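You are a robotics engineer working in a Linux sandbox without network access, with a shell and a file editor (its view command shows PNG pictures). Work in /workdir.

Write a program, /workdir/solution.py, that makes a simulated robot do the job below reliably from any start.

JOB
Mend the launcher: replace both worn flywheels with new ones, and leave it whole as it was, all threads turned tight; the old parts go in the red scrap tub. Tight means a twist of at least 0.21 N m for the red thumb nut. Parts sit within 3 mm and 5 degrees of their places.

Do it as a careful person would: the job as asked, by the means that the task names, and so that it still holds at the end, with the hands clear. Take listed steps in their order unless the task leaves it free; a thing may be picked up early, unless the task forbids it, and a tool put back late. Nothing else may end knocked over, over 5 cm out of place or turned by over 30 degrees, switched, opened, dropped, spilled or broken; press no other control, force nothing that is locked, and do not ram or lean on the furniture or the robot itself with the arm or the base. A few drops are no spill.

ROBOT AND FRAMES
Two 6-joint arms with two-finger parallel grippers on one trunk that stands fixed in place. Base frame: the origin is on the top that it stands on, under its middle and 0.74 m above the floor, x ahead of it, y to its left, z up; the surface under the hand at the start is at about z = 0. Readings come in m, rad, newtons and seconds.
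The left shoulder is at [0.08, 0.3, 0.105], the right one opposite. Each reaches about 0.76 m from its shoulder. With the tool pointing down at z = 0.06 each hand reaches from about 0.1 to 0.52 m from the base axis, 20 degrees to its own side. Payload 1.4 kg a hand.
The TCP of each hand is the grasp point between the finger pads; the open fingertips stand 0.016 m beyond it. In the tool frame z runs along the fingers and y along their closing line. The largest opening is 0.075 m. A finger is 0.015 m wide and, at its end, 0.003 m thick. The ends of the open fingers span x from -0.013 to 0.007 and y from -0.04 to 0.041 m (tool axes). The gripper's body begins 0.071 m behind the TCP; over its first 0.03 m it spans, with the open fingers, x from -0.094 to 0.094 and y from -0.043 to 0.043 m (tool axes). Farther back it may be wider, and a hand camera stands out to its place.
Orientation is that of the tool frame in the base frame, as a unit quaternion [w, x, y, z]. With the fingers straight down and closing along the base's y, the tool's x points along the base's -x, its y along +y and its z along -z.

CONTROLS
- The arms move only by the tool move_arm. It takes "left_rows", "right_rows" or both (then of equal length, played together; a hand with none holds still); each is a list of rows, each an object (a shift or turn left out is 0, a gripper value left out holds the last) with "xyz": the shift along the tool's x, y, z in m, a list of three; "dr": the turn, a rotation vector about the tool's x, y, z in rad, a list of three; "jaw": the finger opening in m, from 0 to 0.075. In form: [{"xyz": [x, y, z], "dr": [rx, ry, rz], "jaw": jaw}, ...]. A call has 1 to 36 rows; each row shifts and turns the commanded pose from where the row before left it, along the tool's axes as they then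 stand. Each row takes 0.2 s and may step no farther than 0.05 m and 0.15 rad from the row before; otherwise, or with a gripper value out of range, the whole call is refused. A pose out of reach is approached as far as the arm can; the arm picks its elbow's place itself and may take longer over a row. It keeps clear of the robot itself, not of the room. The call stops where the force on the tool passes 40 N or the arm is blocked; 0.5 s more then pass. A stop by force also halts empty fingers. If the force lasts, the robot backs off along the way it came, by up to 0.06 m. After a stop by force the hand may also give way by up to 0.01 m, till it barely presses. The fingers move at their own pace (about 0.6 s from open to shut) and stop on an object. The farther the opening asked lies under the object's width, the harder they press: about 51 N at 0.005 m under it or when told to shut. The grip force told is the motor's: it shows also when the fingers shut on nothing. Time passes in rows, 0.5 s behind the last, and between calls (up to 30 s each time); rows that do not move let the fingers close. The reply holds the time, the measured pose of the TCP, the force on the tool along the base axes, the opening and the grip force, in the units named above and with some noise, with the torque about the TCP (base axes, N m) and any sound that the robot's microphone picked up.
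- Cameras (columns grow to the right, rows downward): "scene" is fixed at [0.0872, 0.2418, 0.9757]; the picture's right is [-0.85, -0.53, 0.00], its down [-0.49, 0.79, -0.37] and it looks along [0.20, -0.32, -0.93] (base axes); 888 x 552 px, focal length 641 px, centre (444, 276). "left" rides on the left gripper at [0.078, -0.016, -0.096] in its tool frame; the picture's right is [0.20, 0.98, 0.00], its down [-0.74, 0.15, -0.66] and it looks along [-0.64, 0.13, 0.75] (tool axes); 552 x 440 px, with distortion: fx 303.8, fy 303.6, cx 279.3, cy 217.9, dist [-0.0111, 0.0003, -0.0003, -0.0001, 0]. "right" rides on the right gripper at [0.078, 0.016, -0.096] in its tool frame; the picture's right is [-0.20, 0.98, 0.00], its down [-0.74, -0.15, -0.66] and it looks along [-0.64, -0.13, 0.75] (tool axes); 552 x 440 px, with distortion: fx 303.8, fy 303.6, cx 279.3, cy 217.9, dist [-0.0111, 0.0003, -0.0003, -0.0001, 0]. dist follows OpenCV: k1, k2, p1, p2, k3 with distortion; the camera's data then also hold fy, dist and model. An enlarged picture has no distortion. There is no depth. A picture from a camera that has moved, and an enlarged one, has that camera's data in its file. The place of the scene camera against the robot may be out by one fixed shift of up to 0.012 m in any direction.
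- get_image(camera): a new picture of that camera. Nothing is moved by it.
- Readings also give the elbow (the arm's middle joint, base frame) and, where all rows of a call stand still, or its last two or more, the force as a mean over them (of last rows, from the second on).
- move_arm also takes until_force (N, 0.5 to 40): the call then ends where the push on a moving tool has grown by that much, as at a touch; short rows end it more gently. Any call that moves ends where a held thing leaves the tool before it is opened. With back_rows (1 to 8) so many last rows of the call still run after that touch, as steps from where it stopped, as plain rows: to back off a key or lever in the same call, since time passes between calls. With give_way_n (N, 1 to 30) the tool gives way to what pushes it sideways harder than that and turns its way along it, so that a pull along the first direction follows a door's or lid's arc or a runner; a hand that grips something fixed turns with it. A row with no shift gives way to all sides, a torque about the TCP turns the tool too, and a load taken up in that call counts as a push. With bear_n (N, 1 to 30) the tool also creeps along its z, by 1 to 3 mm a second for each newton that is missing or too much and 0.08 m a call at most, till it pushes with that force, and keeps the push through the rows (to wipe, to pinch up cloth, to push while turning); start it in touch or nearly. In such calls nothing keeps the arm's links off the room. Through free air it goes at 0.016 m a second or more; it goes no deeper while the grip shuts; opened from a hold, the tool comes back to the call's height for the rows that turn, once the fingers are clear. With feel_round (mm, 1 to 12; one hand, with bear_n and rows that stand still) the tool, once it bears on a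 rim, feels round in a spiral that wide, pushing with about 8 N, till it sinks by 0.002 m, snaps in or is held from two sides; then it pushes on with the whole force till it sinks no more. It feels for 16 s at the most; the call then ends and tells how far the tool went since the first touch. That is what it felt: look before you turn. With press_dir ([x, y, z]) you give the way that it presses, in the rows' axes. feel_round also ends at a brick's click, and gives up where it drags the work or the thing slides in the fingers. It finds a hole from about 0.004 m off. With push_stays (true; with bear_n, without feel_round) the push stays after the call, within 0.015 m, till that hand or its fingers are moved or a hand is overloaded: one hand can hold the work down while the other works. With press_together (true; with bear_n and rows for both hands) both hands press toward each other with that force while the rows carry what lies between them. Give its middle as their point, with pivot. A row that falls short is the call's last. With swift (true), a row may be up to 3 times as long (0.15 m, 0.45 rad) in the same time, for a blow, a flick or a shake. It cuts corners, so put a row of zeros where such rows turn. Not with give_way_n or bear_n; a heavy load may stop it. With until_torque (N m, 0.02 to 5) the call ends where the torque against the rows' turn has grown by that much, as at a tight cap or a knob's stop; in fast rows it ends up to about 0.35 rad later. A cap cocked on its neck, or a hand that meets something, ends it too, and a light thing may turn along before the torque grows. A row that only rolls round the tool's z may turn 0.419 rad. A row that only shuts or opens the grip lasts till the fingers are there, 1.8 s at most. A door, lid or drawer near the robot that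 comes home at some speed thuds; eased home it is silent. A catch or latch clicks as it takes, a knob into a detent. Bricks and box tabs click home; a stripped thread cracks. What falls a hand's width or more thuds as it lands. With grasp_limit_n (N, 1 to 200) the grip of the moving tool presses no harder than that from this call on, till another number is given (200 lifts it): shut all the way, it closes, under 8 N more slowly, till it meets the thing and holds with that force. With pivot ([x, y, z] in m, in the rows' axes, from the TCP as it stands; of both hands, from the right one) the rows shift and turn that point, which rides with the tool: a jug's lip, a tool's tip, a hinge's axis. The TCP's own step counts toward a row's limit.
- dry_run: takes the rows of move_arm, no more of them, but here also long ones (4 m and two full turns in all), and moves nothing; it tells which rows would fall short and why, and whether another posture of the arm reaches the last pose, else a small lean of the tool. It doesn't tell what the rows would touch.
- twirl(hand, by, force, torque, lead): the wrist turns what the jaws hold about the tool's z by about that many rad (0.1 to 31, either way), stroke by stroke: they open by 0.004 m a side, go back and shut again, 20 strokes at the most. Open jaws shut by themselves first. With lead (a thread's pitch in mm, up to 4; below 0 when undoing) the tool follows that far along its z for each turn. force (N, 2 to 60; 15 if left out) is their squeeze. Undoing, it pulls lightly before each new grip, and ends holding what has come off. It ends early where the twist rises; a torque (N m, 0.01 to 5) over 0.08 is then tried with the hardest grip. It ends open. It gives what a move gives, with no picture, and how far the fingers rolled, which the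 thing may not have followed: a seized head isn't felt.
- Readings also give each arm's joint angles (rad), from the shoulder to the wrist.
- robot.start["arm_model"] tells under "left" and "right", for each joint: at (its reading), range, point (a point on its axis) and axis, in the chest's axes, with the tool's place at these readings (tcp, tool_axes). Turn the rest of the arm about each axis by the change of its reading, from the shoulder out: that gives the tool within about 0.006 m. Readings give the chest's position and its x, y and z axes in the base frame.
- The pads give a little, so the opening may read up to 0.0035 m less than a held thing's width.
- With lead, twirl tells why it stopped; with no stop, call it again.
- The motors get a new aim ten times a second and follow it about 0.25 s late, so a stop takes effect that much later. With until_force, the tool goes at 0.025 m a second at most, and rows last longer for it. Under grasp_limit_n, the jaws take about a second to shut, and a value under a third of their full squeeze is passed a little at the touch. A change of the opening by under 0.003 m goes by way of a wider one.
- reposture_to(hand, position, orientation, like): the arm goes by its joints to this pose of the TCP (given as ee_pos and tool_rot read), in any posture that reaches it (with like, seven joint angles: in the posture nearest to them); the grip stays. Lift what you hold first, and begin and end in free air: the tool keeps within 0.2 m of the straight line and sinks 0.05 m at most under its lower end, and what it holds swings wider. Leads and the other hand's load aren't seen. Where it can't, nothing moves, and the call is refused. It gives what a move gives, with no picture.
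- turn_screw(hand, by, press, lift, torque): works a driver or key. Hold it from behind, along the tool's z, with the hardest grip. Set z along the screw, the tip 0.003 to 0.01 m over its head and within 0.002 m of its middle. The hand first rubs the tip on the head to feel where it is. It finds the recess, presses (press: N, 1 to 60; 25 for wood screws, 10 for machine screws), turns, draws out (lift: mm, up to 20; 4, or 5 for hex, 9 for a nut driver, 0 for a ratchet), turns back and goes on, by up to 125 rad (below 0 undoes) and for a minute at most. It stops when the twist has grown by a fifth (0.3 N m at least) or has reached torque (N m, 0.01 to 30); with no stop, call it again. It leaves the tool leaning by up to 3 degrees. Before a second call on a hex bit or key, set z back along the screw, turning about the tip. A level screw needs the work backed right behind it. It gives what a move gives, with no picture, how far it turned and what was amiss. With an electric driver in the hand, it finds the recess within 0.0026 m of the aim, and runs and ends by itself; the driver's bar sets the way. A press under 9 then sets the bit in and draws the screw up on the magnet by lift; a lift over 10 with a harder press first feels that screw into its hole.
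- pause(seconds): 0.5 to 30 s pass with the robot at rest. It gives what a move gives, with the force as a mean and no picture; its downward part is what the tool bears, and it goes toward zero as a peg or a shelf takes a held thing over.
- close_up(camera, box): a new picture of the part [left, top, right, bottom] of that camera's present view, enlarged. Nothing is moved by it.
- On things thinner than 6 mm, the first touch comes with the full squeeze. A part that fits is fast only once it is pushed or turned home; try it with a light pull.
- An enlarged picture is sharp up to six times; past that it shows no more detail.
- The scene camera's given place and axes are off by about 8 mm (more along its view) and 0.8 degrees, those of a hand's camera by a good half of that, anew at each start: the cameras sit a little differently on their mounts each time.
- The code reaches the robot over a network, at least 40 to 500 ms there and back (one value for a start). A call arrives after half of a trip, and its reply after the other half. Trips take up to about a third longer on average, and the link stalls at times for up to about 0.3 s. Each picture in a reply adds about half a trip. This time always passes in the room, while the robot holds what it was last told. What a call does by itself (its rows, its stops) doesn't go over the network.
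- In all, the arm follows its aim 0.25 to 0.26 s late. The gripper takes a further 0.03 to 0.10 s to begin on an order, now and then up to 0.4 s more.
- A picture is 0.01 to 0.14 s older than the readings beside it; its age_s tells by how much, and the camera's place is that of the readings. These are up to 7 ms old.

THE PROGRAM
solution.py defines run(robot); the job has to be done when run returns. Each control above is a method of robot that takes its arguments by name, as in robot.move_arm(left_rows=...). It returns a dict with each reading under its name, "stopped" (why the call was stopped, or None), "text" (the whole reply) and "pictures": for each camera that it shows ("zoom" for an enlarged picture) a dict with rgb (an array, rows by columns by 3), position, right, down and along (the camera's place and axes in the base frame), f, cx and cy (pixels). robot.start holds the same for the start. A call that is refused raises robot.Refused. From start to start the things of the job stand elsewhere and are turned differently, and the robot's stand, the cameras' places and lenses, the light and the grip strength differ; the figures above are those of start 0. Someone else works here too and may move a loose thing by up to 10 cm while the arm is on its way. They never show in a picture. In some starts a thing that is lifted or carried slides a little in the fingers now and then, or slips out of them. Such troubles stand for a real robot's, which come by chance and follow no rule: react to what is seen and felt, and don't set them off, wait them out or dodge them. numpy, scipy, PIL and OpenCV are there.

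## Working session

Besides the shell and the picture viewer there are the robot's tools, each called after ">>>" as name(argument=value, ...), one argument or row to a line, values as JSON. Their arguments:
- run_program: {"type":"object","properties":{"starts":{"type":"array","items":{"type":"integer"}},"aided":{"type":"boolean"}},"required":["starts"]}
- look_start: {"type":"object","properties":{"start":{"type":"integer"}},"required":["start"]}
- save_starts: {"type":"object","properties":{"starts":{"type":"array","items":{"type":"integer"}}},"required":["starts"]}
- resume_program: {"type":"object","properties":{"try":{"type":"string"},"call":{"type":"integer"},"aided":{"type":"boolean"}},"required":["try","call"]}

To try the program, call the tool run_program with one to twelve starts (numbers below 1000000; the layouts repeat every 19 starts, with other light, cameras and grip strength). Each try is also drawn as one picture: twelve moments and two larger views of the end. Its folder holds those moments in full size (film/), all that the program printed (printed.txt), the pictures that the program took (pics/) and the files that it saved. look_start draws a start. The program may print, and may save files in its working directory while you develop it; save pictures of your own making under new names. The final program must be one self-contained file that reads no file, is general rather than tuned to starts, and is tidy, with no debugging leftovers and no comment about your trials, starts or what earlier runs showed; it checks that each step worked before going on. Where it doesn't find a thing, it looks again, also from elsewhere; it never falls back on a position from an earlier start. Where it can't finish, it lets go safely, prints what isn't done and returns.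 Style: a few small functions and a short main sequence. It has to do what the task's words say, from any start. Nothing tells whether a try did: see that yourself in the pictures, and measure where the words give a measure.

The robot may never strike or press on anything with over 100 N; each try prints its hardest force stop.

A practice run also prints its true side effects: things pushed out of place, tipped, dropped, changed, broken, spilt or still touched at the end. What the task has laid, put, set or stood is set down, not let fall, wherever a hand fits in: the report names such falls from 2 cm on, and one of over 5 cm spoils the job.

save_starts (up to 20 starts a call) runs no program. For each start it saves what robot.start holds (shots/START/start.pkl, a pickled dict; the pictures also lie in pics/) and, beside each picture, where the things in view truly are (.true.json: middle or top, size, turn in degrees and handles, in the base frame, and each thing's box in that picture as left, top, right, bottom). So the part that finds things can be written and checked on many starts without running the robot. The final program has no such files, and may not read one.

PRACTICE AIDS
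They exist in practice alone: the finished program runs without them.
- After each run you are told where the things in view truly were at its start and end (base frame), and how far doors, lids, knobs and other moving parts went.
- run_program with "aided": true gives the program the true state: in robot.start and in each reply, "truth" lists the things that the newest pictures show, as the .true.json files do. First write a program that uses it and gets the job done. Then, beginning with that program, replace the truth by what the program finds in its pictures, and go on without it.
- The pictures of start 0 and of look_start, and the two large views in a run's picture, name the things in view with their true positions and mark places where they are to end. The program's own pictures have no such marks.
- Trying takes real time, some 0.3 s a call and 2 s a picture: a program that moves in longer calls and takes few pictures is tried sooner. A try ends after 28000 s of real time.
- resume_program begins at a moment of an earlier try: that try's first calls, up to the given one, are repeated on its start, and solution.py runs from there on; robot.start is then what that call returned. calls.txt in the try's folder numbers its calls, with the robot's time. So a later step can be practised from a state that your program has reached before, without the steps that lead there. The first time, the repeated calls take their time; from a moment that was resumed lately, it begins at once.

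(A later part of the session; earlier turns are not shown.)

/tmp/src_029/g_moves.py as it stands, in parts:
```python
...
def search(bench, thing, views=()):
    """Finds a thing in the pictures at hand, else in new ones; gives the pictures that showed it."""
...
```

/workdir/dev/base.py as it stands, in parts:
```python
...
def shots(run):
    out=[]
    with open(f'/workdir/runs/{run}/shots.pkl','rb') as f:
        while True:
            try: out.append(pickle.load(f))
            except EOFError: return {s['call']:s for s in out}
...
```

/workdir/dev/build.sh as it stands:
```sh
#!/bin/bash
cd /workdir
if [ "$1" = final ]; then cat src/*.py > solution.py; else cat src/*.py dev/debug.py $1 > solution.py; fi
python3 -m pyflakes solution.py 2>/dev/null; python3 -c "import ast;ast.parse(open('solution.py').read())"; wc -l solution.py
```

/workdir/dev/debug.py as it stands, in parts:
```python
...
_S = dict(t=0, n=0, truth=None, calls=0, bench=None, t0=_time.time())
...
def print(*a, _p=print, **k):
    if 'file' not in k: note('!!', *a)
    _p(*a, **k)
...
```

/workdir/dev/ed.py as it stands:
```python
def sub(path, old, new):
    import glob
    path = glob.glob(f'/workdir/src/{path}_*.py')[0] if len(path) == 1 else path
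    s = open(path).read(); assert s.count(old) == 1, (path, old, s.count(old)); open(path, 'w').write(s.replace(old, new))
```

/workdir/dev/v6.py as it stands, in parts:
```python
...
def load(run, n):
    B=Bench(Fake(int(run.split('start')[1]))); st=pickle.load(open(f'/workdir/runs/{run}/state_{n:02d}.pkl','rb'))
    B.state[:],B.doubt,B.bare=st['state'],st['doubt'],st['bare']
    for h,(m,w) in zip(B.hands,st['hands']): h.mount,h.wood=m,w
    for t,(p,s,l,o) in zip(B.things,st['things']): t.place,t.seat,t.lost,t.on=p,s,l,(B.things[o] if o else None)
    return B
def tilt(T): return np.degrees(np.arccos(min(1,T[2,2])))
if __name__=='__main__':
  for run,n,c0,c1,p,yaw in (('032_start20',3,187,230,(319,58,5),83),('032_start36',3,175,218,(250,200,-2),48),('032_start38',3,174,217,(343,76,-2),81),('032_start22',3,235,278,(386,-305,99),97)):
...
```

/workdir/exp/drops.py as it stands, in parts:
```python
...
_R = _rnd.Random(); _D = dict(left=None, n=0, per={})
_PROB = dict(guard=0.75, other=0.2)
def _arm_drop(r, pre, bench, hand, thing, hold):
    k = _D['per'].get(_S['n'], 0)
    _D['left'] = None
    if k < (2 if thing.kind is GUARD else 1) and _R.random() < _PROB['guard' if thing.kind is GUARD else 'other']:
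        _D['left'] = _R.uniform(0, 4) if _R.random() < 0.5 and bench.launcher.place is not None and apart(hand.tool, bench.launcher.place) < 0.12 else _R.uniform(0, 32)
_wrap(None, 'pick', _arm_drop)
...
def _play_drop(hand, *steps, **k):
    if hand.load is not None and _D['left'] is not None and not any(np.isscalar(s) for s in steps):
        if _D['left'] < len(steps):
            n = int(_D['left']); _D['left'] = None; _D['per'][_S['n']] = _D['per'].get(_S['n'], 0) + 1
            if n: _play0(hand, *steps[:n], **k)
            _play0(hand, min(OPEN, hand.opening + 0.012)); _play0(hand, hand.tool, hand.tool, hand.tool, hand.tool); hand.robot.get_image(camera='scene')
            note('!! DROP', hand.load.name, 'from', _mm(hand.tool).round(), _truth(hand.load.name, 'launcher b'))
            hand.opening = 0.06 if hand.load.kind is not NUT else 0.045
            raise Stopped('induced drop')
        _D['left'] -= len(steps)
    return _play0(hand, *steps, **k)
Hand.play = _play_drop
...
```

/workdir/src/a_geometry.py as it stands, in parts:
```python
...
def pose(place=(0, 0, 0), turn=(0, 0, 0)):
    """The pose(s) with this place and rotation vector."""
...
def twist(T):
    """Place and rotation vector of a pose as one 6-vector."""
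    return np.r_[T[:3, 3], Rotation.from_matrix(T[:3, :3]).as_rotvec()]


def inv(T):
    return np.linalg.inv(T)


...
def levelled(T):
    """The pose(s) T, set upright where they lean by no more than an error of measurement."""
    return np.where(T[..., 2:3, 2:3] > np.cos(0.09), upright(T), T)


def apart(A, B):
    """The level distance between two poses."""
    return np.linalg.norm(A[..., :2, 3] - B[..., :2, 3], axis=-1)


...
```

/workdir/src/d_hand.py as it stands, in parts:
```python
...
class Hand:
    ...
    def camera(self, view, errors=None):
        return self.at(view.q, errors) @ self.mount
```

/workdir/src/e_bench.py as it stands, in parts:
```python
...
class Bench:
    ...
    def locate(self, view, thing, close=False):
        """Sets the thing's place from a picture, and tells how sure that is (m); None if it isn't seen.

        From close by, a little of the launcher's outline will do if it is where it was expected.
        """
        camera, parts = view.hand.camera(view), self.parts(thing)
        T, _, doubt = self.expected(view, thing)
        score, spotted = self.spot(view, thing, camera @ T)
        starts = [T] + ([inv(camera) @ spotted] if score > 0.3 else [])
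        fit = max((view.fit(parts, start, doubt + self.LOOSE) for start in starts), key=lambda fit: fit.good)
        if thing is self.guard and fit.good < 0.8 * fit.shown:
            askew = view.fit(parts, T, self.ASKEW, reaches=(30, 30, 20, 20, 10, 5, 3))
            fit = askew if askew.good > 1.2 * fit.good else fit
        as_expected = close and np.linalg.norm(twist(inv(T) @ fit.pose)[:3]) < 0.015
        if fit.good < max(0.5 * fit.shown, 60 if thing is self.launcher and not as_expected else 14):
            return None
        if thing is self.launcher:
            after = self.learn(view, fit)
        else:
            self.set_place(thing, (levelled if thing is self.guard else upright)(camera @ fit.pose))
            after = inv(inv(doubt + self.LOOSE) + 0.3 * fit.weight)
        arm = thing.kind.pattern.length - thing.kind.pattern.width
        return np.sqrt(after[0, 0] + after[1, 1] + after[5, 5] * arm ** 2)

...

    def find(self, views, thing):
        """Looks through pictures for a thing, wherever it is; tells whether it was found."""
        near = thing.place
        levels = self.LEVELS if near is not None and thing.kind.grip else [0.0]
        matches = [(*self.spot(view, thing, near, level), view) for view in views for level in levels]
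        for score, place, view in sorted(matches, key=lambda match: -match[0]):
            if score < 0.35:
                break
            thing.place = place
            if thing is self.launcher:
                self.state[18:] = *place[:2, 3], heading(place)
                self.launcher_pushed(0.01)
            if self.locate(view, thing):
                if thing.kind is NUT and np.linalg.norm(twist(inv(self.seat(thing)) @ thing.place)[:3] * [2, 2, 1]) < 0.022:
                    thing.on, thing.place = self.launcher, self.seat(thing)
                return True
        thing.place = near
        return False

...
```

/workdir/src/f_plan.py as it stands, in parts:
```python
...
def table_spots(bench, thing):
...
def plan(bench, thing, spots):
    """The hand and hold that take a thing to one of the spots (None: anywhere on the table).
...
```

```bash
cd /workdir && python3 - <<'E'
exec(open('/workdir/dev/ed.py').read())
sub('e', '''        fit = max((view.fit(parts, start, doubt + self.LOOSE) for start in starts), key=lambda fit: fit.good)
        if thing is self.guard and fit.good < 0.8 * fit.shown:
            askew = view.fit(parts, T, self.ASKEW, reaches=(30, 30, 20, 20, 10, 5, 3))
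            fit = askew if askew.good > 1.2 * fit.good else fit
''', '''        fit, *others = (view.fit(parts, start, doubt + self.LOOSE) for start in starts)
        if others and others[0].good > 1.1 * fit.good:
            fit = others[0]
''')
sub('e', "(levelled if thing is self.guard else upright)(camera @ fit.pose)", "levelled(camera @ fit.pose)")
sub('e', '''        levels = self.LEVELS if near is not None and thing.kind.grip else [0.0]
''', '''        dropped = near is not None and thing.kind.grip
        levels = self.LEVELS if dropped else [0.0]
''')
sub('e', '''key=lambda match: -match[0]):
            if score < 0.35:
                break
            thing.place = place
''', '''key=lambda match: -match[0])[:18]:
            if score < 0.35:
                break
            thing.place = self.lie(views, thing, place) if dropped else place
''')
sub('e', '''    def find(self, views, thing):''', '''    def lie(self, views, thing, place):
        """How a dropped thing lies near a place, maybe askew: the median of its fits in all pictures that show it."""
        changes = []
        for view in views:
            T = inv(view.hand.camera(view)) @ place
            fit = view.fit(thing.kind.parts, T, self.ASKEW, reaches=(30, 30, 20, 20, 10, 5, 3))
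            if fit.good > max(14, 0.6 * fit.shown):
                changes.append(twist(inv(T) @ fit.pose))
        return levelled(place @ pose(*np.split(np.median(changes, 0), 2))) if changes else place

    def find(self, views, thing):''')
E
cat > dev/v7.py <<'E'
exec(open('/workdir/dev/v6.py').read().split("if __name__")[0])
import re
for run in sys.argv[1:]:
    L=open(f'/workdir/runs/{run}/notes.txt').read().split('\n');S=shots(run);n=0;drop=None
    for l in L:
        m=re.search(r'MOVE (\d+)',l)
        if m:n=int(m[1])
        if 'DROP' in l: drop=l
        if 'FIND' in l and drop:
            c0,c1=int(drop[1:].split()[0]),int(l[1:].split()[0]);B=load(run,n)
            th=([None]+B.nuts+[B.guard]+B.worn+B.new+[B.guard]+B.nuts)[n]
            p=np.array(re.search(r'from \[(.*?)\]',drop)[1].split(),float)/1000
            th.on=None;th.place=pose(p*[1,1,0]);th.lost=True
            V=[B.hands[s['side']=='right'].view(s['shot']) for c,s in S.items() if c0<c<=c1];t0=time.time()
            r=B.find(V,th)
            try: pl=plan(B,th,table_spots(B,th))[0].side if r else ''
            except Trouble as e: pl='NO GRIP'
            tr=[re.sub(r'[\s.]+',' ',t) for t in re.findall(r'<(.*?)>',drop)[1:]]
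            print(run[9:],th.name,r,(th.place[:3,3]*1000).round(),round(tilt(th.place)),th.on and 'ON',pl,'|',tr,round(time.time()-t0),flush=True);drop=None
E
(echo 032_start20 032_start23 032_start30 032_start31 032_start35; echo 032_start38 032_start26 032_start28 032_start22) | xargs -P 2 -L 1 python3 dev/v7.py 2>&1 | cut -c1-170
```

```text
20 guard True [320.  59.   6.] 13 None left | ['wheel [317 59 11 ] -97 0 17'] 44
38 guard True [343.  76.  -3.] 0 None left | ['wheel [342 73 4 ] -99 0 0'] 47
23 thumb nut True [198.  39.   1.] 0 None NO GRIP | ['red t [222 185 115 ] -87 0 0', 'red t [195 35 20 ] -27 0 180'] 8
38 worn flywheel True [209.  39.  85.] 11 None right | ['worn [220 140 69 ] -98 0 0', 'worn [205 39 97 ] -92 0 12'] 7
30 thumb nut True [297. -32.  -2.] 0 None right | ['red t [342 177 115 ] -73 0 0', 'red t [298 -29 7 ] -31 0 0'] 6
30 thumb nut True [328. 168. 106.] 0 None left | ['red t [329 168 115 ] 110 0 0', 'red t [273 -22 7 ] -44 0 0'] 6
31 thumb nut True [208. -22. 107.] 0 ON right | ['red t [206 -18 122 ] 61 0 0', 'red t [ 344 -222 7 ] 53 0 0'] 6
31 new flywheel True [258. -55.  86.] 16 None right | ['new f [255 -47 98 ] -162 0 16', 'new f [ 343 -102 69 ] 95 0 0'] 6
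26 guard True [234.  -5.  98.] 0 None left | ['wheel [235 -5 104 ] -104 0 0'] 45
26 worn flywheel True [282. -29.  42.] 0 None right | ['worn [283 -30 55 ] -114 0 0', 'worn [ 293 -247 14 ] 131 0 0'] 8
35 guard True [397. 201.  -3.] 0 None left | ['wheel [390 200 4 ] -91 0 0'] 48
26 guard True [248. 305.  -4.] 0 None left | ['wheel [249 302 4 ] -106 0 0'] 54
35 guard True [396. 201.  -4.] 0 None left | ['wheel [390 199 4 ] -90 0 0'] 48
35 worn flywheel True [321. -27.  12.] 26 None right | ['worn [317 -33 21 ] -155 0 28', 'worn [ 299 -143 14 ] 171 0 0'] 7
26 guard True [235.  -4.  97.] 0 None left | ['wheel [235 -4 104 ] -105 0 0'] 46
28 guard True [393. 152.  -5.] 0 None left | ['wheel [384 148 4 ] -60 0 0'] 50
28 new flywheel True [411. 342.  -5.] 0 None left | ['new f [402 337 10 ] -6 0 0', 'new f [233 127 69 ] -104 0 0'] 7
28 thumb nut True [327.  -8. 108.] 0 ON right | ['red t [318 -9 123 ] 87 0 0'] 6
22 thumb nut True [ 295. -444.   -3.] 0 None right | ['red t [ 366 -194 115 ] -81 0 0', 'red t [ 292 -442 7 ] -35 0 0'] 7
22 guard True [ 386. -304.   98.] 0 None right | ['wheel [ 383 -303 104 ] -82 0 0'] 45
22 guard True [ 386. -305.   98.] 0 None right | ['wheel [ 382 -302 104 ] -82 0 0'] 46
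```

```bash
cd /workdir && python3 - <<'E'
s=open('exp/drops.py').read()
s=s.replace("guard=0.75, other=0.2","guard=1.0, other=0.0")
s=s.replace("_D['left'] = _R.uniform(0, 4) if _R.random() < 0.5 and bench.launcher.place is not None and apart(hand.tool, bench.launcher.place) < 0.12 else _R.uniform(0, 32)","_D['left'] = 1; _D['r'] = _R.uniform(0.005, 0.09)")
a=s.index("        if _D['left'] < len(steps):"); b=s.index("            if n: _play0")
s=s[:a]+'''        d = np.array([abs((inv(_D['b'].launcher.place) @ s_ @ inv(hand.hold))[1, 3]) for s_ in steps]) - _D['r']
        cross = np.flatnonzero(d[:-1] * d[1:] <= 0)
        if len(cross):
            n = int(cross[0]) + 1 + _R.randint(0, 1); _D['left'] = None; _D['per'][_S['n']] = _D['per'].get(_S['n'], 0) + 1
'''+s[b:].replace("        _D['left'] -= len(steps)\n","")
s=s.replace("    _D['left'] = None\n    if k","    _D['left'] = None; _D['b'] = bench\n    if k")
open('exp/drops2.py','w').write(s)
E
dev/build.sh exp/drops2.py; sed -n 1,22p exp/drops2.py | cut -c1-160
```

```text
1520 solution.py
import random as _rnd
_R = _rnd.Random(); _D = dict(left=None, n=0, per={})
_PROB = dict(guard=1.0, other=0.0)
def _arm_drop(r, pre, bench, hand, thing, hold):
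    k = _D['per'].get(_S['n'], 0)
    _D['left'] = None; _D['b'] = bench
    if k < (2 if thing.kind is GUARD else 1) and _R.random() < _PROB['guard' if thing.kind is GUARD else 'other']:
        _D['left'] = 1; _D['r'] = _R.uniform(0.005, 0.09)
_wrap(None, 'pick', _arm_drop)
_play0 = Hand.play
def _play_drop(hand, *steps, **k):
    if hand.load is not None and _D['left'] is not None and not any(np.isscalar(s) for s in steps):
        d = np.array([abs((inv(_D['b'].launcher.place) @ s_ @ inv(hand.hold))[1, 3]) for s_ in steps]) - _D['r']
        cross = np.flatnonzero(d[:-1] * d[1:] <= 0)
        if len(cross):
            n = int(cross[0]) + 1 + _R.randint(0, 1); _D['left'] = None; _D['per'][_S['n']] = _D['per'].get(_S['n'], 0) + 1
            if n: _play0(hand, *steps[:n], **k)
            _play0(hand, min(OPEN, hand.opening + 0.012)); _play0(hand, hand.tool, hand.tool, hand.tool, hand.tool); hand.robot.get_image(camera='scene')
            note('!! DROP', hand.load.name, 'from', _mm(hand.tool).round(), _truth(hand.load.name, 'launcher b'))
            hand.opening = 0.06 if hand.load.kind is not NUT else 0.045
            raise Stopped('induced drop')
    return _play0(hand, *steps, **k)
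```

>>> run_program(
  starts=[39,40,42,43,44,46,48,50,51,53,55,57],
  aided=true,
)

```text
start 39: the program ran to its end; ended at 1102 s after 449 calls; force stops 0; side effects: none; picture: runs/033_start39/film.png
truly, at the start (base frame, m): launcher base middle [0.406, 0.108, 0.062], turned -98.0 degrees; wheel guard middle [0.406, 0.108, 0.104], turned -98.0 degrees; new flywheel middle [0.276, 0.355, 0.01], turned 54.0 degrees; new flywheel middle [0.379, 0.312, 0.01], turned 33.0 degrees; red thumb nut middle [0.422, 0.217, 0.115], turned -98.0 degrees; red thumb nut middle [0.39, -0.001, 0.115], turned -98.0 degrees; worn flywheel middle [0.413, 0.158, 0.069], turned -98.0 degrees; worn flywheel middle [0.398, 0.058, 0.069], turned -98.0 degrees; red scrap tub top [0.332, -0.145, 0.004], turned -90.0 degrees; drum gear middle [0.422, -0.305, 0.018], turned -79.0 degrees; double gear middle [0.337, -0.315, 0.01], turned -73.0 degrees; double gear middle [0.412, -0.395, 0.01], turned -56.0 degrees; crank pinion middle [0.332, -0.4, 0.028], turned -90.0 degrees; scrap tub middle [0.332, -0.145, 0.018], turned -90.0 degrees; bearing bridge middle [0.402, -0.6, 0.016], turned -90.0 degrees; bridge rest middle [0.402, -0.6, 0.006], turned -90.0 degrees
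truly, at the end (base frame, m): launcher base middle [0.405, 0.109, 0.062], turned -98.0 degrees; wheel guard middle [0.36, 0.104, 0.066], turned -98.0 degrees; new flywheel middle [0.276, 0.355, 0.01], turned 54.0 degrees; new flywheel middle [0.379, 0.312, 0.01], turned 33.0 degrees; red thumb nut middle [0.315, 0.232, 0.007], turned 21.0 degrees; red thumb nut middle [0.294, 0.027, 0.007], turned -85.0 degrees; worn flywheel middle [0.412, 0.159, 0.069], turned -98.0 degrees; worn flywheel middle [0.398, 0.058, 0.069], turned -98.0 degrees; red scrap tub top [0.332, -0.145, 0.004], turned -90.0 degrees; steel axle middle [0.252, -0.41, 0.035], turned -90.0 degrees; steel axle middle [0.252, -0.38, 0.035], turned -90.0 degrees; axle block middle [0.252, -0.365, 0.011], turned -90.0 degrees; crank pinion middle [0.332, -0.4, 0.028], turned -90.0 degrees; double gear middle [0.337, -0.315, 0.01], turned -73.0 degrees; double gear middle [0.412, -0.395, 0.01], turned -56.0 degrees; bearing bridge middle [0.402, -0.6, 0.016], turned -90.0 degrees
Trying again: induced drop.
Trying again: the guard has moved.
Trying again: no hand can take the guard there.
Trying again: the guard is not where it was.
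Trying again: the guard is not where it was.
Trying again: the guard has moved.
Trying again: no hand can take the guard there.
Trying again: the guard has moved.
Stopping: every attempt with the guard failed. Not done: set aside (guard), scrap (worn flywheel), scrap (worn flywheel), fit on (new flywheel), fit on (new flywheel), fit on (guard), tighten (thumb nut), tighten (thumb nut)

start 40: the program ran to its end; ended at 1327 s after 661 calls; force stops 0; side effects: none; picture: runs/033_start40/film.png
truly, at the start (base frame, m): launcher base middle [0.288, -0.002, 0.062], turned -133.0 degrees; wheel guard middle [0.288, -0.002, 0.104], turned -133.0 degrees; new flywheel middle [0.223, 0.22, 0.01], turned 49.0 degrees; new flywheel middle [0.341, 0.22, 0.01], turned -100.0 degrees; red thumb nut middle [0.364, 0.078, 0.115], turned -133.0 degrees; red thumb nut middle [0.213, -0.082, 0.115], turned -133.0 degrees; worn flywheel middle [0.324, 0.035, 0.069], turned -133.0 degrees; worn flywheel middle [0.253, -0.039, 0.069], turned -133.0 degrees; red scrap tub top [0.332, -0.245, 0.004], turned -90.0 degrees; scrap tub middle [0.332, -0.245, 0.018], turned -90.0 degrees; drum gear middle [0.422, -0.405, 0.018], turned -79.0 degrees; double gear middle [0.337, -0.415, 0.01], turned -73.0 degrees; double gear middle [0.412, -0.495, 0.01], turned -56.0 degrees; launcher leaflet middle [0.61, -0.141, 0.133], turned -92.0 degrees; bearing bridge middle [0.402, -0.7, 0.016], turned -90.0 degrees; bridge rest middle [0.402, -0.7, 0.006], turned -90.0 degrees
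truly, at the end (base frame, m): launcher base middle [0.289, -0.002, 0.062], turned -134.0 degrees; wheel guard middle [0.216, 0.066, 0.004], turned -139.0 degrees; new flywheel middle [0.324, 0.035, 0.069], turned -22.0 degrees; new flywheel middle [0.254, -0.039, 0.069], turned 53.0 degrees; red thumb nut middle [0.41, 0.168, 0.007], turned 10.0 degrees; red thumb nut middle [0.332, -0.135, 0.007], turned -90.0 degrees; worn flywheel middle [0.364, -0.245, 0.014], turned 138.0 degrees; worn flywheel middle [0.288, -0.245, 0.014], turned -139.0 degrees; red scrap tub top [0.332, -0.245, 0.004], turned -90.0 degrees; steel axle middle [0.252, -0.45, 0.035], turned -90.0 degrees; steel axle middle [0.252, -0.48, 0.035], turned -90.0 degrees; steel axle middle [0.252, -0.42, 0.035], turned -90.0 degrees; steel axle middle [0.252, -0.51, 0.035], turned -90.0 degrees; axle block middle [0.252, -0.465, 0.011], turned -90.0 degrees; crank pinion middle [0.332, -0.5, 0.028], turned -90.0 degrees; double gear middle [0.337, -0.415, 0.01], turned -73.0 degrees
Trying again: induced drop.
Trying again: the new flywheel has moved.
Trying again: induced drop.
Trying again: no hand can take the guard there.
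Trying again: no hand can take the guard there.
Trying again: no hand can take the guard there.
Trying again: no hand can take the guard there.
Trying again: no hand can take the guard there.
Trying again: no hand can take the guard there.
Trying again: no hand can take the guard there.
Stopping: every attempt with the guard failed. Not done: fit on (guard), tighten (thumb nut), tighten (thumb nut)

start 42: the program ran to its end; ended at 1013 s after 454 calls; force stops 0; side effects: none; picture: runs/033_start42/film.png
truly, at the start (base frame, m): launcher base middle [0.226, 0.075, 0.062], turned -87.0 degrees; wheel guard middle [0.226, 0.075, 0.104], turned -87.0 degrees; new flywheel middle [0.364, -0.034, 0.01], turned 74.0 degrees; new flywheel middle [0.361, 0.072, 0.01], turned -40.0 degrees; red thumb nut middle [0.221, 0.185, 0.115], turned -87.0 degrees; red thumb nut middle [0.231, -0.035, 0.115], turned -87.0 degrees; worn flywheel middle [0.224, 0.126, 0.069], turned -87.0 degrees; worn flywheel middle [0.228, 0.024, 0.069], turned -87.0 degrees; red scrap tub top [0.282, -0.195, 0.004], turned -90.0 degrees; drum gear middle [0.372, -0.355, 0.018], turned -79.0 degrees; double gear middle [0.287, -0.365, 0.01], turned -73.0 degrees; scrap tub middle [0.282, -0.195, 0.018], turned -90.0 degrees; double gear middle [0.362, -0.445, 0.01], turned -56.0 degrees; steel axle middle [0.202, -0.43, 0.035], turned -90.0 degrees; axle block middle [0.202, -0.415, 0.011], turned -90.0 degrees; steel axle middle [0.202, -0.46, 0.035], turned -90.0 degrees
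truly, at the end (base frame, m): launcher base middle [0.227, 0.075, 0.062], turned -87.0 degrees; wheel guard middle [0.299, 0.137, 0.021], turned -73.0 degrees; new flywheel middle [0.364, -0.034, 0.01], turned 74.0 degrees; new flywheel middle [0.361, 0.072, 0.01], turned -40.0 degrees; red thumb nut middle [0.296, 0.285, 0.007], turned -2.0 degrees; red thumb nut middle [0.169, -0.126, 0.007], turned -26.0 degrees; worn flywheel middle [0.224, 0.126, 0.069], turned -87.0 degrees; worn flywheel middle [0.23, 0.024, 0.069], turned -87.0 degrees; red scrap tub top [0.282, -0.195, 0.004], turned -90.0 degrees; steel axle middle [0.202, -0.46, 0.035], turned -90.0 degrees; steel axle middle [0.202, -0.43, 0.035], turned -90.0 degrees; steel axle middle [0.202, -0.4, 0.035], turned -90.0 degrees; steel axle middle [0.202, -0.37, 0.035], turned -90.0 degrees; axle block middle [0.202, -0.415, 0.011], turned -90.0 degrees; crank pinion middle [0.282, -0.45, 0.028], turned -90.0 degrees; double gear middle [0.287, -0.365, 0.01], turned -73.0 degrees
Trying again: induced drop.
Trying again: the guard has moved.
Trying again: induced drop.
Trying again: no hand can take the guard there.
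Trying again: no hand can take the guard there.
Trying again: no hand can take the guard there.
Trying again: no hand can take the guard there.
Trying again: no hand can take the guard there.
Stopping: every attempt with the guard failed. Not done: set aside (guard), scrap (worn flywheel), scrap (worn flywheel), fit on (new flywheel), fit on (new flywheel), fit on (guard), tighten (thumb nut), tighten (thumb nut)

start 43: the program ran to its end; ended at 1226 s after 614 calls; force stops 1, the hardest at 40 N; side effects: none; picture: runs/033_start43/film.png
truly, at the start (base frame, m): launcher base middle [0.227, 0.077, 0.062], turned -89.0 degrees; wheel guard middle [0.227, 0.077, 0.104], turned -89.0 degrees; new flywheel middle [0.395, -0.013, 0.01], turned -178.0 degrees; new flywheel middle [0.368, 0.216, 0.01], turned -145.0 degrees; red thumb nut middle [0.224, 0.187, 0.115], turned -89.0 degrees; red thumb nut middle [0.229, -0.033, 0.115], turned -89.0 degrees; worn flywheel middle [0.225, 0.128, 0.069], turned -89.0 degrees; worn flywheel middle [0.228, 0.026, 0.069], turned -89.0 degrees; red scrap tub top [0.332, -0.145, 0.004], turned -90.0 degrees; drum gear middle [0.422, -0.305, 0.018], turned -79.0 degrees; double gear middle [0.337, -0.315, 0.01], turned -73.0 degrees; double gear middle [0.412, -0.395, 0.01], turned -56.0 degrees; crank pinion middle [0.332, -0.4, 0.028], turned -90.0 degrees; steel axle middle [0.252, -0.32, 0.035], turned -90.0 degrees; steel axle middle [0.252, -0.35, 0.035], turned -90.0 degrees; axle block middle [0.252, -0.365, 0.011], turned -90.0 degrees
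truly, at the end (base frame, m): launcher base middle [0.227, 0.076, 0.062], turned -89.0 degrees; wheel guard middle [0.227, 0.076, 0.104], turned -89.0 degrees; new flywheel middle [0.228, 0.025, 0.069], turned -146.0 degrees; new flywheel middle [0.226, 0.127, 0.069], turned -119.0 degrees; red thumb nut middle [0.225, 0.186, 0.115], turned 109.0 degrees; red thumb nut middle [0.229, -0.034, 0.115], turned 20.0 degrees; worn flywheel middle [0.365, -0.147, 0.014], turned 52.0 degrees; worn flywheel middle [0.298, -0.146, 0.014], turned -101.0 degrees; red scrap tub top [0.332, -0.145, 0.004], turned -90.0 degrees; steel axle middle [0.252, -0.41, 0.035], turned -90.0 degrees; steel axle middle [0.252, -0.38, 0.035], turned -90.0 degrees; steel axle middle [0.252, -0.35, 0.035], turned -90.0 degrees; axle block middle [0.252, -0.365, 0.011], turned -90.0 degrees; steel axle middle [0.252, -0.32, 0.035], turned -90.0 degrees; crank pinion middle [0.332, -0.4, 0.028], turned -90.0 degrees; double gear middle [0.337, -0.315, 0.01], turned -73.0 degrees
Trying again: the new flywheel is still moving.
Trying again: induced drop.
Trying again: induced drop.
Trying again: the left hand was stopped (stopped in row 1 (left hand): the force on the tool passed its limit at 40 N (the readings are from after the stop); the commanded pose is now the measured one).
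Trying again: the guard is caught.
Trying again: the thumb nut has moved.
The launcher is mended.

start 44: the program ran to its end; ended at 1580 s after 678 calls; force stops 0; side effects: none; picture: runs/033_start44/film.png
truly, at the start (base frame, m): launcher base middle [0.291, 0.057, 0.062], turned -99.0 degrees; wheel guard middle [0.291, 0.057, 0.104], turned -99.0 degrees; new flywheel middle [0.382, 0.289, 0.01], turned -155.0 degrees; new flywheel middle [0.427, 0.113, 0.01], turned -167.0 degrees; red thumb nut middle [0.308, 0.165, 0.115], turned -99.0 degrees; red thumb nut middle [0.275, -0.052, 0.115], turned -99.0 degrees; worn flywheel middle [0.299, 0.107, 0.069], turned -99.0 degrees; worn flywheel middle [0.284, 0.006, 0.069], turned -99.0 degrees; red scrap tub top [0.332, -0.145, 0.004], turned -90.0 degrees; drum gear middle [0.422, -0.305, 0.018], turned -79.0 degrees; double gear middle [0.337, -0.315, 0.01], turned -73.0 degrees; double gear middle [0.412, -0.395, 0.01], turned -56.0 degrees; crank pinion middle [0.332, -0.4, 0.028], turned -90.0 degrees; steel axle middle [0.252, -0.32, 0.035], turned -90.0 degrees; steel axle middle [0.252, -0.35, 0.035], turned -90.0 degrees; steel axle middle [0.252, -0.38, 0.035], turned -90.0 degrees
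truly, at the end (base frame, m): launcher base middle [0.293, 0.056, 0.062], turned -99.0 degrees; wheel guard middle [0.293, 0.055, 0.104], turned -99.0 degrees; new flywheel middle [0.3, 0.106, 0.069], turned 174.0 degrees; new flywheel middle [0.285, 0.005, 0.069], turned -3.0 degrees; red thumb nut middle [0.309, 0.165, 0.115], turned -35.0 degrees; red thumb nut middle [0.276, -0.053, 0.115], turned -25.0 degrees; worn flywheel middle [0.366, -0.144, 0.014], turned 149.0 degrees; worn flywheel middle [0.291, -0.144, 0.014], turned -176.0 degrees; red scrap tub top [0.332, -0.145, 0.004], turned -90.0 degrees; steel axle middle [0.252, -0.41, 0.035], turned -90.0 degrees; steel axle middle [0.252, -0.38, 0.035], turned -90.0 degrees; steel axle middle [0.252, -0.35, 0.035], turned -90.0 degrees; axle block middle [0.252, -0.365, 0.011], turned -90.0 degrees; steel axle middle [0.252, -0.32, 0.035], turned -90.0 degrees; crank pinion middle [0.332, -0.4, 0.028], turned -90.0 degrees; double gear middle [0.337, -0.315, 0.01], turned -73.0 degrees
Trying again: induced drop.
Trying again: the guard has moved.
Trying again: induced drop.
Trying again: induced drop.
Trying again: the guard has moved.
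The launcher is mended.

start 46: the program ran to its end; ended at 1322 s after 660 calls; force stops 0; side effects: bl guard was dropped, not set down; picture: runs/033_start46/film.png
truly, at the start (base frame, m): launcher base middle [0.226, 0.064, 0.062], turned -80.0 degrees; wheel guard middle [0.226, 0.064, 0.104], turned -80.0 degrees; new flywheel middle [0.396, 0.155, 0.01], turned -17.0 degrees; new flywheel middle [0.259, 0.369, 0.01], turned -79.0 degrees; red thumb nut middle [0.206, 0.172, 0.115], turned -80.0 degrees; red thumb nut middle [0.246, -0.044, 0.115], turned -80.0 degrees; worn flywheel middle [0.217, 0.114, 0.069], turned -80.0 degrees; worn flywheel middle [0.235, 0.014, 0.069], turned -80.0 degrees; red scrap tub top [0.332, -0.145, 0.004], turned -90.0 degrees; drum gear middle [0.422, -0.305, 0.018], turned -79.0 degrees; double gear middle [0.337, -0.315, 0.01], turned -73.0 degrees; double gear middle [0.412, -0.395, 0.01], turned -56.0 degrees; crank pinion middle [0.332, -0.4, 0.028], turned -90.0 degrees; steel axle middle [0.252, -0.32, 0.035], turned -90.0 degrees; steel axle middle [0.252, -0.35, 0.035], turned -90.0 degrees; axle block middle [0.252, -0.365, 0.011], turned -90.0 degrees
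truly, at the end (base frame, m): launcher base middle [0.225, 0.065, 0.062], turned -79.0 degrees; wheel guard middle [0.319, 0.079, 0.004], turned -76.0 degrees; new flywheel middle [0.235, 0.015, 0.069], turned 165.0 degrees; new flywheel middle [0.216, 0.115, 0.069], turned -95.0 degrees; red thumb nut middle [0.23, 0.246, 0.007], turned -1.0 degrees; red thumb nut middle [0.136, -0.078, 0.007], turned 62.0 degrees; worn flywheel middle [0.366, -0.145, 0.014], turned 141.0 degrees; worn flywheel middle [0.298, -0.147, 0.014], turned -90.0 degrees; red scrap tub top [0.332, -0.145, 0.004], turned -90.0 degrees; steel axle middle [0.252, -0.41, 0.035], turned -90.0 degrees; steel axle middle [0.252, -0.38, 0.035], turned -90.0 degrees; steel axle middle [0.252, -0.35, 0.035], turned -90.0 degrees; axle block middle [0.252, -0.365, 0.011], turned -90.0 degrees; steel axle middle [0.252, -0.32, 0.035], turned -90.0 degrees; crank pinion middle [0.332, -0.4, 0.028], turned -90.0 degrees; double gear middle [0.337, -0.315, 0.01], turned -73.0 degrees
Trying again: induced drop.
Trying again: induced drop.
Trying again: induced drop.
Trying again: no hand can take the guard there.
Trying again: no hand can take the guard there.
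Trying again: no hand can take the guard there.
Trying again: no hand can take the guard there.
Trying again: no hand can take the guard there.
Trying again: no hand can take the guard there.
Stopping: every attempt with the guard failed. Not done: fit on (guard), tighten (thumb nut), tighten (thumb nut)

start 48: the program ran to its end; ended at 976 s after 471 calls; force stops 0; side effects: none; picture: runs/033_start48/film.png
truly, at the start (base frame, m): launcher base middle [0.227, -0.011, 0.062], turned -108.0 degrees; wheel guard middle [0.227, -0.011, 0.104], turned -108.0 degrees; new flywheel middle [0.414, -0.063, 0.01], turned -63.0 degrees; new flywheel middle [0.203, 0.217, 0.01], turned 124.0 degrees; red thumb nut middle [0.26, 0.093, 0.115], turned -108.0 degrees; red thumb nut middle [0.193, -0.116, 0.115], turned -108.0 degrees; red scrap tub top [0.332, -0.245, 0.004], turned -90.0 degrees; scrap tub middle [0.332, -0.245, 0.018], turned -90.0 degrees; drum gear middle [0.422, -0.405, 0.018], turned -79.0 degrees; double gear middle [0.337, -0.415, 0.01], turned -73.0 degrees; double gear middle [0.412, -0.495, 0.01], turned -56.0 degrees; launcher leaflet middle [0.599, -0.12, 0.133], turned -97.0 degrees; bearing bridge middle [0.402, -0.7, 0.016], turned -90.0 degrees; bridge rest middle [0.402, -0.7, 0.006], turned -90.0 degrees; gearbox leaflet middle [0.596, -0.7, 0.133], turned -90.0 degrees
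truly, at the end (base frame, m): launcher base middle [0.227, -0.011, 0.062], turned -108.0 degrees; wheel guard middle [0.308, -0.058, 0.004], turned -106.0 degrees; new flywheel middle [0.414, -0.063, 0.01], turned -63.0 degrees; new flywheel middle [0.203, 0.217, 0.01], turned 124.0 degrees; red thumb nut middle [0.164, 0.154, 0.007], turned -87.0 degrees; red thumb nut middle [0.391, -0.151, 0.007], turned -37.0 degrees; worn flywheel middle [0.242, 0.037, 0.069], turned -108.0 degrees; worn flywheel middle [0.211, -0.06, 0.069], turned -108.0 degrees; red scrap tub top [0.332, -0.245, 0.004], turned -90.0 degrees; steel axle middle [0.252, -0.45, 0.035], turned -90.0 degrees; steel axle middle [0.252, -0.48, 0.035], turned -90.0 degrees; steel axle middle [0.252, -0.42, 0.035], turned -90.0 degrees; steel axle middle [0.252, -0.51, 0.035], turned -90.0 degrees; axle block middle [0.252, -0.465, 0.011], turned -90.0 degrees; crank pinion middle [0.332, -0.5, 0.028], turned -90.0 degrees; double gear middle [0.337, -0.415, 0.01], turned -73.0 degrees
Trying again: induced drop.
Trying again: no hand can take the guard there.
Trying again: no hand can take the guard there.
Trying again: no hand can take the guard there.
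Trying again: no hand can take the guard there.
Trying again: no hand can take the guard there.
Trying again: no hand can take the guard there.
Trying again: no hand can take the guard there.
Stopping: every attempt with the guard failed. Not done: set aside (guard), scrap (worn flywheel), scrap (worn flywheel), fit on (new flywheel), fit on (new flywheel), fit on (guard), tighten (thumb nut), tighten (thumb nut)

start 50: the program ran to its end; ended at 1204 s after 470 calls; force stops 0; side effects: none; picture: runs/033_start50/film.png
truly, at the start (base frame, m): launcher base middle [0.3, -0.076, 0.062], turned -31.0 degrees; wheel guard middle [0.3, -0.076, 0.104], turned -31.0 degrees; new flywheel middle [0.158, 0.156, 0.01], turned -126.0 degrees; new flywheel middle [0.401, 0.118, 0.01], turned 122.0 degrees; red thumb nut middle [0.205, -0.019, 0.115], turned -31.0 degrees; red thumb nut middle [0.394, -0.132, 0.115], turned -31.0 degrees; worn flywheel middle [0.256, -0.05, 0.069], turned -31.0 degrees; worn flywheel middle [0.344, -0.102, 0.069], turned -31.0 degrees; red scrap tub top [0.332, -0.345, 0.004], turned -90.0 degrees; scrap tub middle [0.332, -0.345, 0.018], turned -90.0 degrees; launcher leaflet middle [0.574, -0.221, 0.133], turned -88.0 degrees; drum gear middle [0.422, -0.505, 0.018], turned -79.0 degrees; double gear middle [0.337, -0.515, 0.01], turned -73.0 degrees; double gear middle [0.412, -0.595, 0.01], turned -56.0 degrees; crank pinion middle [0.332, -0.6, 0.028], turned -90.0 degrees
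truly, at the end (base frame, m): launcher base middle [0.3, -0.076, 0.062], turned -32.0 degrees; wheel guard middle [0.344, 0.021, 0.004], turned -29.0 degrees; new flywheel middle [0.158, 0.156, 0.01], turned -126.0 degrees; new flywheel middle [0.401, 0.118, 0.01], turned 122.0 degrees; red thumb nut middle [0.146, -0.122, 0.007], turned -105.0 degrees; red thumb nut middle [0.346, -0.221, 0.007], turned 57.0 degrees; worn flywheel middle [0.256, -0.05, 0.069], turned -32.0 degrees; worn flywheel middle [0.343, -0.103, 0.069], turned -32.0 degrees; red scrap tub top [0.332, -0.345, 0.004], turned -90.0 degrees; steel axle middle [0.252, -0.52, 0.035], turned -90.0 degrees; steel axle middle [0.252, -0.55, 0.035], turned -90.0 degrees; steel axle middle [0.252, -0.58, 0.035], turned -90.0 degrees; axle block middle [0.252, -0.565, 0.011], turned -90.0 degrees; steel axle middle [0.252, -0.61, 0.035], turned -90.0 degrees; double gear middle [0.337, -0.515, 0.01], turned -73.0 degrees; scrap tub middle [0.332, -0.345, 0.018], turned -90.0 degrees
Trying again: induced drop.
Trying again: induced drop.
Trying again: no hand can take the guard there.
Trying again: no hand can take the guard there.
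Trying again: no hand can take the guard there.
Trying again: no hand can take the guard there.
Trying again: no hand can take the guard there.
Trying again: no hand can take the guard there.
Stopping: every attempt with the guard failed. Not done: set aside (guard), scrap (worn flywheel), scrap (worn flywheel), fit on (new flywheel), fit on (new flywheel), fit on (guard), tighten (thumb nut), tighten (thumb nut)

start 51: the program ran to its end; ended at 986 s after 447 calls; force stops 0; side effects: none; picture: runs/033_start51/film.png
truly, at the start (base frame, m): launcher base middle [0.337, 0.088, 0.062], turned -65.0 degrees; wheel guard middle [0.337, 0.088, 0.104], turned -65.0 degrees; new flywheel middle [0.262, 0.382, 0.01], turned -124.0 degrees; new flywheel middle [0.319, 0.297, 0.01], turned 101.0 degrees; red thumb nut middle [0.289, 0.188, 0.115], turned -65.0 degrees; red thumb nut middle [0.384, -0.011, 0.115], turned -65.0 degrees; worn flywheel middle [0.315, 0.134, 0.069], turned -65.0 degrees; worn flywheel middle [0.359, 0.042, 0.069], turned -65.0 degrees; red scrap tub top [0.332, -0.145, 0.004], turned -90.0 degrees; drum gear middle [0.422, -0.305, 0.018], turned -79.0 degrees; double gear middle [0.337, -0.315, 0.01], turned -73.0 degrees; double gear middle [0.412, -0.395, 0.01], turned -56.0 degrees; crank pinion middle [0.332, -0.4, 0.028], turned -90.0 degrees; scrap tub middle [0.332, -0.145, 0.018], turned -90.0 degrees; launcher leaflet middle [0.568, 0.154, 0.133], turned -89.0 degrees; bearing bridge middle [0.402, -0.6, 0.016], turned -90.0 degrees
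truly, at the end (base frame, m): launcher base middle [0.337, 0.088, 0.062], turned -65.0 degrees; wheel guard middle [0.249, 0.058, 0.015], turned -62.0 degrees; new flywheel middle [0.262, 0.382, 0.01], turned -124.0 degrees; new flywheel middle [0.319, 0.297, 0.01], turned 101.0 degrees; red thumb nut middle [0.178, 0.153, 0.01], turned 55.0 degrees; red thumb nut middle [0.274, -0.023, 0.01], turned 97.0 degrees; worn flywheel middle [0.315, 0.134, 0.069], turned -65.0 degrees; worn flywheel middle [0.358, 0.042, 0.069], turned -65.0 degrees; red scrap tub top [0.332, -0.145, 0.004], turned -90.0 degrees; steel axle middle [0.252, -0.41, 0.035], turned -90.0 degrees; steel axle middle [0.252, -0.38, 0.035], turned -90.0 degrees; axle block middle [0.252, -0.365, 0.011], turned -90.0 degrees; crank pinion middle [0.332, -0.4, 0.028], turned -90.0 degrees; double gear middle [0.337, -0.315, 0.01], turned -73.0 degrees; double gear middle [0.412, -0.395, 0.01], turned -56.0 degrees; bearing bridge middle [0.402, -0.6, 0.016], turned -90.0 degrees
Trying again: induced drop.
Trying again: no hand can take the guard there.
Trying again: no hand can take the guard there.
Trying again: no hand can take the guard there.
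Trying again: no hand can take the guard there.
Trying again: no hand can take the guard there.
Trying again: no hand can take the guard there.
Trying again: no hand can take the guard there.
Stopping: every attempt with the guard failed. Not done: set aside (guard), scrap (worn flywheel), scrap (worn flywheel), fit on (new flywheel), fit on (new flywheel), fit on (guard), tighten (thumb nut), tighten (thumb nut)

start 53: the program ran to its end; ended at 1214 s after 476 calls; force stops 0; side effects: none; picture: runs/033_start53/film.png
truly, at the start (base frame, m): launcher base middle [0.268, 0.047, 0.062], turned -75.0 degrees; wheel guard middle [0.268, 0.047, 0.104], turned -75.0 degrees; new flywheel middle [0.276, 0.253, 0.01], turned 128.0 degrees; new flywheel middle [0.431, 0.193, 0.01], turned 95.0 degrees; red thumb nut middle [0.24, 0.153, 0.115], turned -75.0 degrees; red thumb nut middle [0.296, -0.06, 0.115], turned -75.0 degrees; worn flywheel middle [0.255, 0.096, 0.069], turned -75.0 degrees; worn flywheel middle [0.281, -0.003, 0.069], turned -75.0 degrees; red scrap tub top [0.332, -0.245, 0.004], turned -90.0 degrees; scrap tub middle [0.332, -0.245, 0.018], turned -90.0 degrees; drum gear middle [0.422, -0.405, 0.018], turned -79.0 degrees; double gear middle [0.337, -0.415, 0.01], turned -73.0 degrees; steel axle middle [0.252, -0.45, 0.035], turned -90.0 degrees; double gear middle [0.412, -0.495, 0.01], turned -56.0 degrees; axle block middle [0.252, -0.465, 0.011], turned -90.0 degrees; steel axle middle [0.252, -0.48, 0.035], turned -90.0 degrees
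truly, at the end (base frame, m): launcher base middle [0.271, 0.046, 0.062], turned -74.0 degrees; wheel guard middle [0.225, 0.001, 0.045], turned -75.0 degrees; new flywheel middle [0.276, 0.253, 0.01], turned 128.0 degrees; new flywheel middle [0.431, 0.193, 0.01], turned 95.0 degrees; red thumb nut middle [0.342, 0.205, 0.007], turned -6.0 degrees; red thumb nut middle [0.395, -0.121, 0.007], turned 165.0 degrees; worn flywheel middle [0.257, 0.095, 0.069], turned -74.0 degrees; worn flywheel middle [0.285, -0.003, 0.069], turned -74.0 degrees; red scrap tub top [0.332, -0.245, 0.004], turned -90.0 degrees; steel axle middle [0.252, -0.45, 0.035], turned -90.0 degrees; steel axle middle [0.252, -0.48, 0.035], turned -90.0 degrees; steel axle middle [0.252, -0.42, 0.035], turned -90.0 degrees; steel axle middle [0.252, -0.51, 0.035], turned -90.0 degrees; axle block middle [0.252, -0.465, 0.011], turned -90.0 degrees; crank pinion middle [0.332, -0.5, 0.028], turned -90.0 degrees; double gear middle [0.337, -0.415, 0.01], turned -73.0 degrees
Trying again: the right hand was stopped (stopped in row 11 (right hand): the held thing left the tool; the commanded pose is now the measured one).
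Trying again: induced drop.
Trying again: no hand can take the guard there.
Trying again: no hand can take the guard there.
Trying again: no hand can take the guard there.
Trying again: no hand can take the guard there.
Trying again: no hand can take the guard there.
Trying again: no hand can take the guard there.
Trying again: no hand can take the guard there.
Stopping: every attempt with the guard failed. Not done: set aside (guard), scrap (worn flywheel), scrap (worn flywheel), fit on (new flywheel), fit on (new flywheel), fit on (guard), tighten (thumb nut), tighten (thumb nut)

start 55: the program ran to its end; ended at 1282 s after 617 calls; force stops 0; side effects: none; picture: runs/033_start55/film.png
truly, at the start (base frame, m): launcher base middle [0.383, 0.064, 0.062], turned -94.0 degrees; wheel guard middle [0.383, 0.064, 0.104], turned -94.0 degrees; new flywheel middle [0.452, 0.342, 0.01], turned -74.0 degrees; new flywheel middle [0.243, 0.06, 0.01], turned -153.0 degrees; red thumb nut middle [0.39, 0.173, 0.115], turned -94.0 degrees; red thumb nut middle [0.376, -0.046, 0.115], turned -94.0 degrees; worn flywheel middle [0.386, 0.115, 0.069], turned -94.0 degrees; worn flywheel middle [0.38, 0.013, 0.069], turned -94.0 degrees; drum gear middle [0.422, -0.305, 0.018], turned -79.0 degrees; double gear middle [0.337, -0.315, 0.01], turned -73.0 degrees; double gear middle [0.412, -0.395, 0.01], turned -56.0 degrees; crank pinion middle [0.332, -0.4, 0.028], turned -90.0 degrees; axle block middle [0.252, -0.365, 0.011], turned -90.0 degrees; scrap tub middle [0.332, -0.145, 0.018], turned -90.0 degrees; bearing bridge middle [0.402, -0.6, 0.016], turned -90.0 degrees; bridge rest middle [0.402, -0.6, 0.006], turned -90.0 degrees
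truly, at the end (base frame, m): launcher base middle [0.382, 0.062, 0.062], turned -93.0 degrees; wheel guard middle [0.309, 0.009, 0.046], turned -145.0 degrees; new flywheel middle [0.385, 0.112, 0.069], turned 114.0 degrees; new flywheel middle [0.38, 0.011, 0.069], turned -93.0 degrees; red thumb nut middle [0.399, 0.287, 0.007], turned -85.0 degrees; red thumb nut middle [0.285, -0.042, 0.007], turned 22.0 degrees; worn flywheel middle [0.301, -0.146, 0.014], turned 6.0 degrees; worn flywheel middle [0.37, -0.147, 0.014], turned -169.0 degrees; steel axle middle [0.252, -0.41, 0.035], turned -90.0 degrees; steel axle middle [0.252, -0.38, 0.035], turned -90.0 degrees; steel axle middle [0.252, -0.35, 0.035], turned -90.0 degrees; axle block middle [0.252, -0.365, 0.011], turned -90.0 degrees; steel axle middle [0.252, -0.32, 0.035], turned -90.0 degrees; crank pinion middle [0.332, -0.4, 0.028], turned -90.0 degrees; double gear middle [0.337, -0.315, 0.01], turned -73.0 degrees; double gear middle [0.412, -0.395, 0.01], turned -56.0 degrees
Trying again: induced drop.
Trying again: no hand can take the guard there.
Trying again: no hand can take the guard there.
Trying again: induced drop.
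Trying again: the guard is caught.
Trying again: the guard is caught.
Trying again: induced drop.
Trying again: the right hand was stopped (stopped in row 2 (right hand): the held thing left the tool; the commanded pose is now the measured one).
Trying again: the guard has moved.
Trying again: the right hand does not get to its place.
Trying again: no hand can take the guard there.
Stopping: every attempt with the guard failed. Not done: fit on (guard), tighten (thumb nut), tighten (thumb nut)

start 57: the program ran to its end; ended at 1006 s after 467 calls; force stops 0; side effects: none; picture: runs/033_start57/film.png
truly, at the start (base frame, m): launcher base middle [0.213, 0.09, 0.062], turned -98.0 degrees; wheel guard middle [0.213, 0.09, 0.104], turned -98.0 degrees; new flywheel middle [0.403, -0.105, 0.01], turned -115.0 degrees; new flywheel middle [0.414, 0.004, 0.01], turned -38.0 degrees; red thumb nut middle [0.228, 0.199, 0.115], turned -98.0 degrees; red thumb nut middle [0.198, -0.019, 0.115], turned -98.0 degrees; worn flywheel middle [0.22, 0.14, 0.069], turned -98.0 degrees; worn flywheel middle [0.206, 0.039, 0.069], turned -98.0 degrees; scrap tub middle [0.332, -0.245, 0.018], turned -90.0 degrees; drum gear middle [0.422, -0.405, 0.018], turned -79.0 degrees; double gear middle [0.337, -0.415, 0.01], turned -73.0 degrees; steel axle middle [0.252, -0.42, 0.035], turned -90.0 degrees; steel axle middle [0.252, -0.45, 0.035], turned -90.0 degrees; double gear middle [0.412, -0.495, 0.01], turned -56.0 degrees; crank pinion middle [0.332, -0.5, 0.028], turned -90.0 degrees; axle block middle [0.252, -0.465, 0.011], turned -90.0 degrees
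truly, at the end (base frame, m): launcher base middle [0.212, 0.091, 0.062], turned -97.0 degrees; wheel guard middle [0.312, 0.13, 0.004], turned -101.0 degrees; new flywheel middle [0.403, -0.105, 0.01], turned -115.0 degrees; new flywheel middle [0.414, 0.004, 0.01], turned -38.0 degrees; red thumb nut middle [0.266, 0.297, 0.007], turned -51.0 degrees; red thumb nut middle [0.195, -0.128, 0.007], turned -33.0 degrees; worn flywheel middle [0.218, 0.141, 0.069], turned -97.0 degrees; worn flywheel middle [0.206, 0.04, 0.069], turned -97.0 degrees; steel axle middle [0.252, -0.45, 0.035], turned -90.0 degrees; steel axle middle [0.252, -0.48, 0.035], turned -90.0 degrees; steel axle middle [0.252, -0.42, 0.035], turned -90.0 degrees; steel axle middle [0.252, -0.51, 0.035], turned -90.0 degrees; axle block middle [0.252, -0.465, 0.011], turned -90.0 degrees; crank pinion middle [0.332, -0.5, 0.028], turned -90.0 degrees; double gear middle [0.337, -0.415, 0.01], turned -73.0 degrees; double gear middle [0.412, -0.495, 0.01], turned -56.0 degrees
Trying again: induced drop.
Trying again: no hand can take the guard there.
Trying again: no hand can take the guard there.
Trying again: no hand can take the guard there.
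Trying again: no hand can take the guard there.
Trying again: no hand can take the guard there.
Trying again: no hand can take the guard there.
Trying again: no hand can take the guard there.
Stopping: every attempt with the guard failed. Not done: set aside (guard), scrap (worn flywheel), scrap (worn flywheel), fit on (new flywheel), fit on (new flywheel), fit on (guard), tighten (thumb nut), tighten (thumb nut)
```

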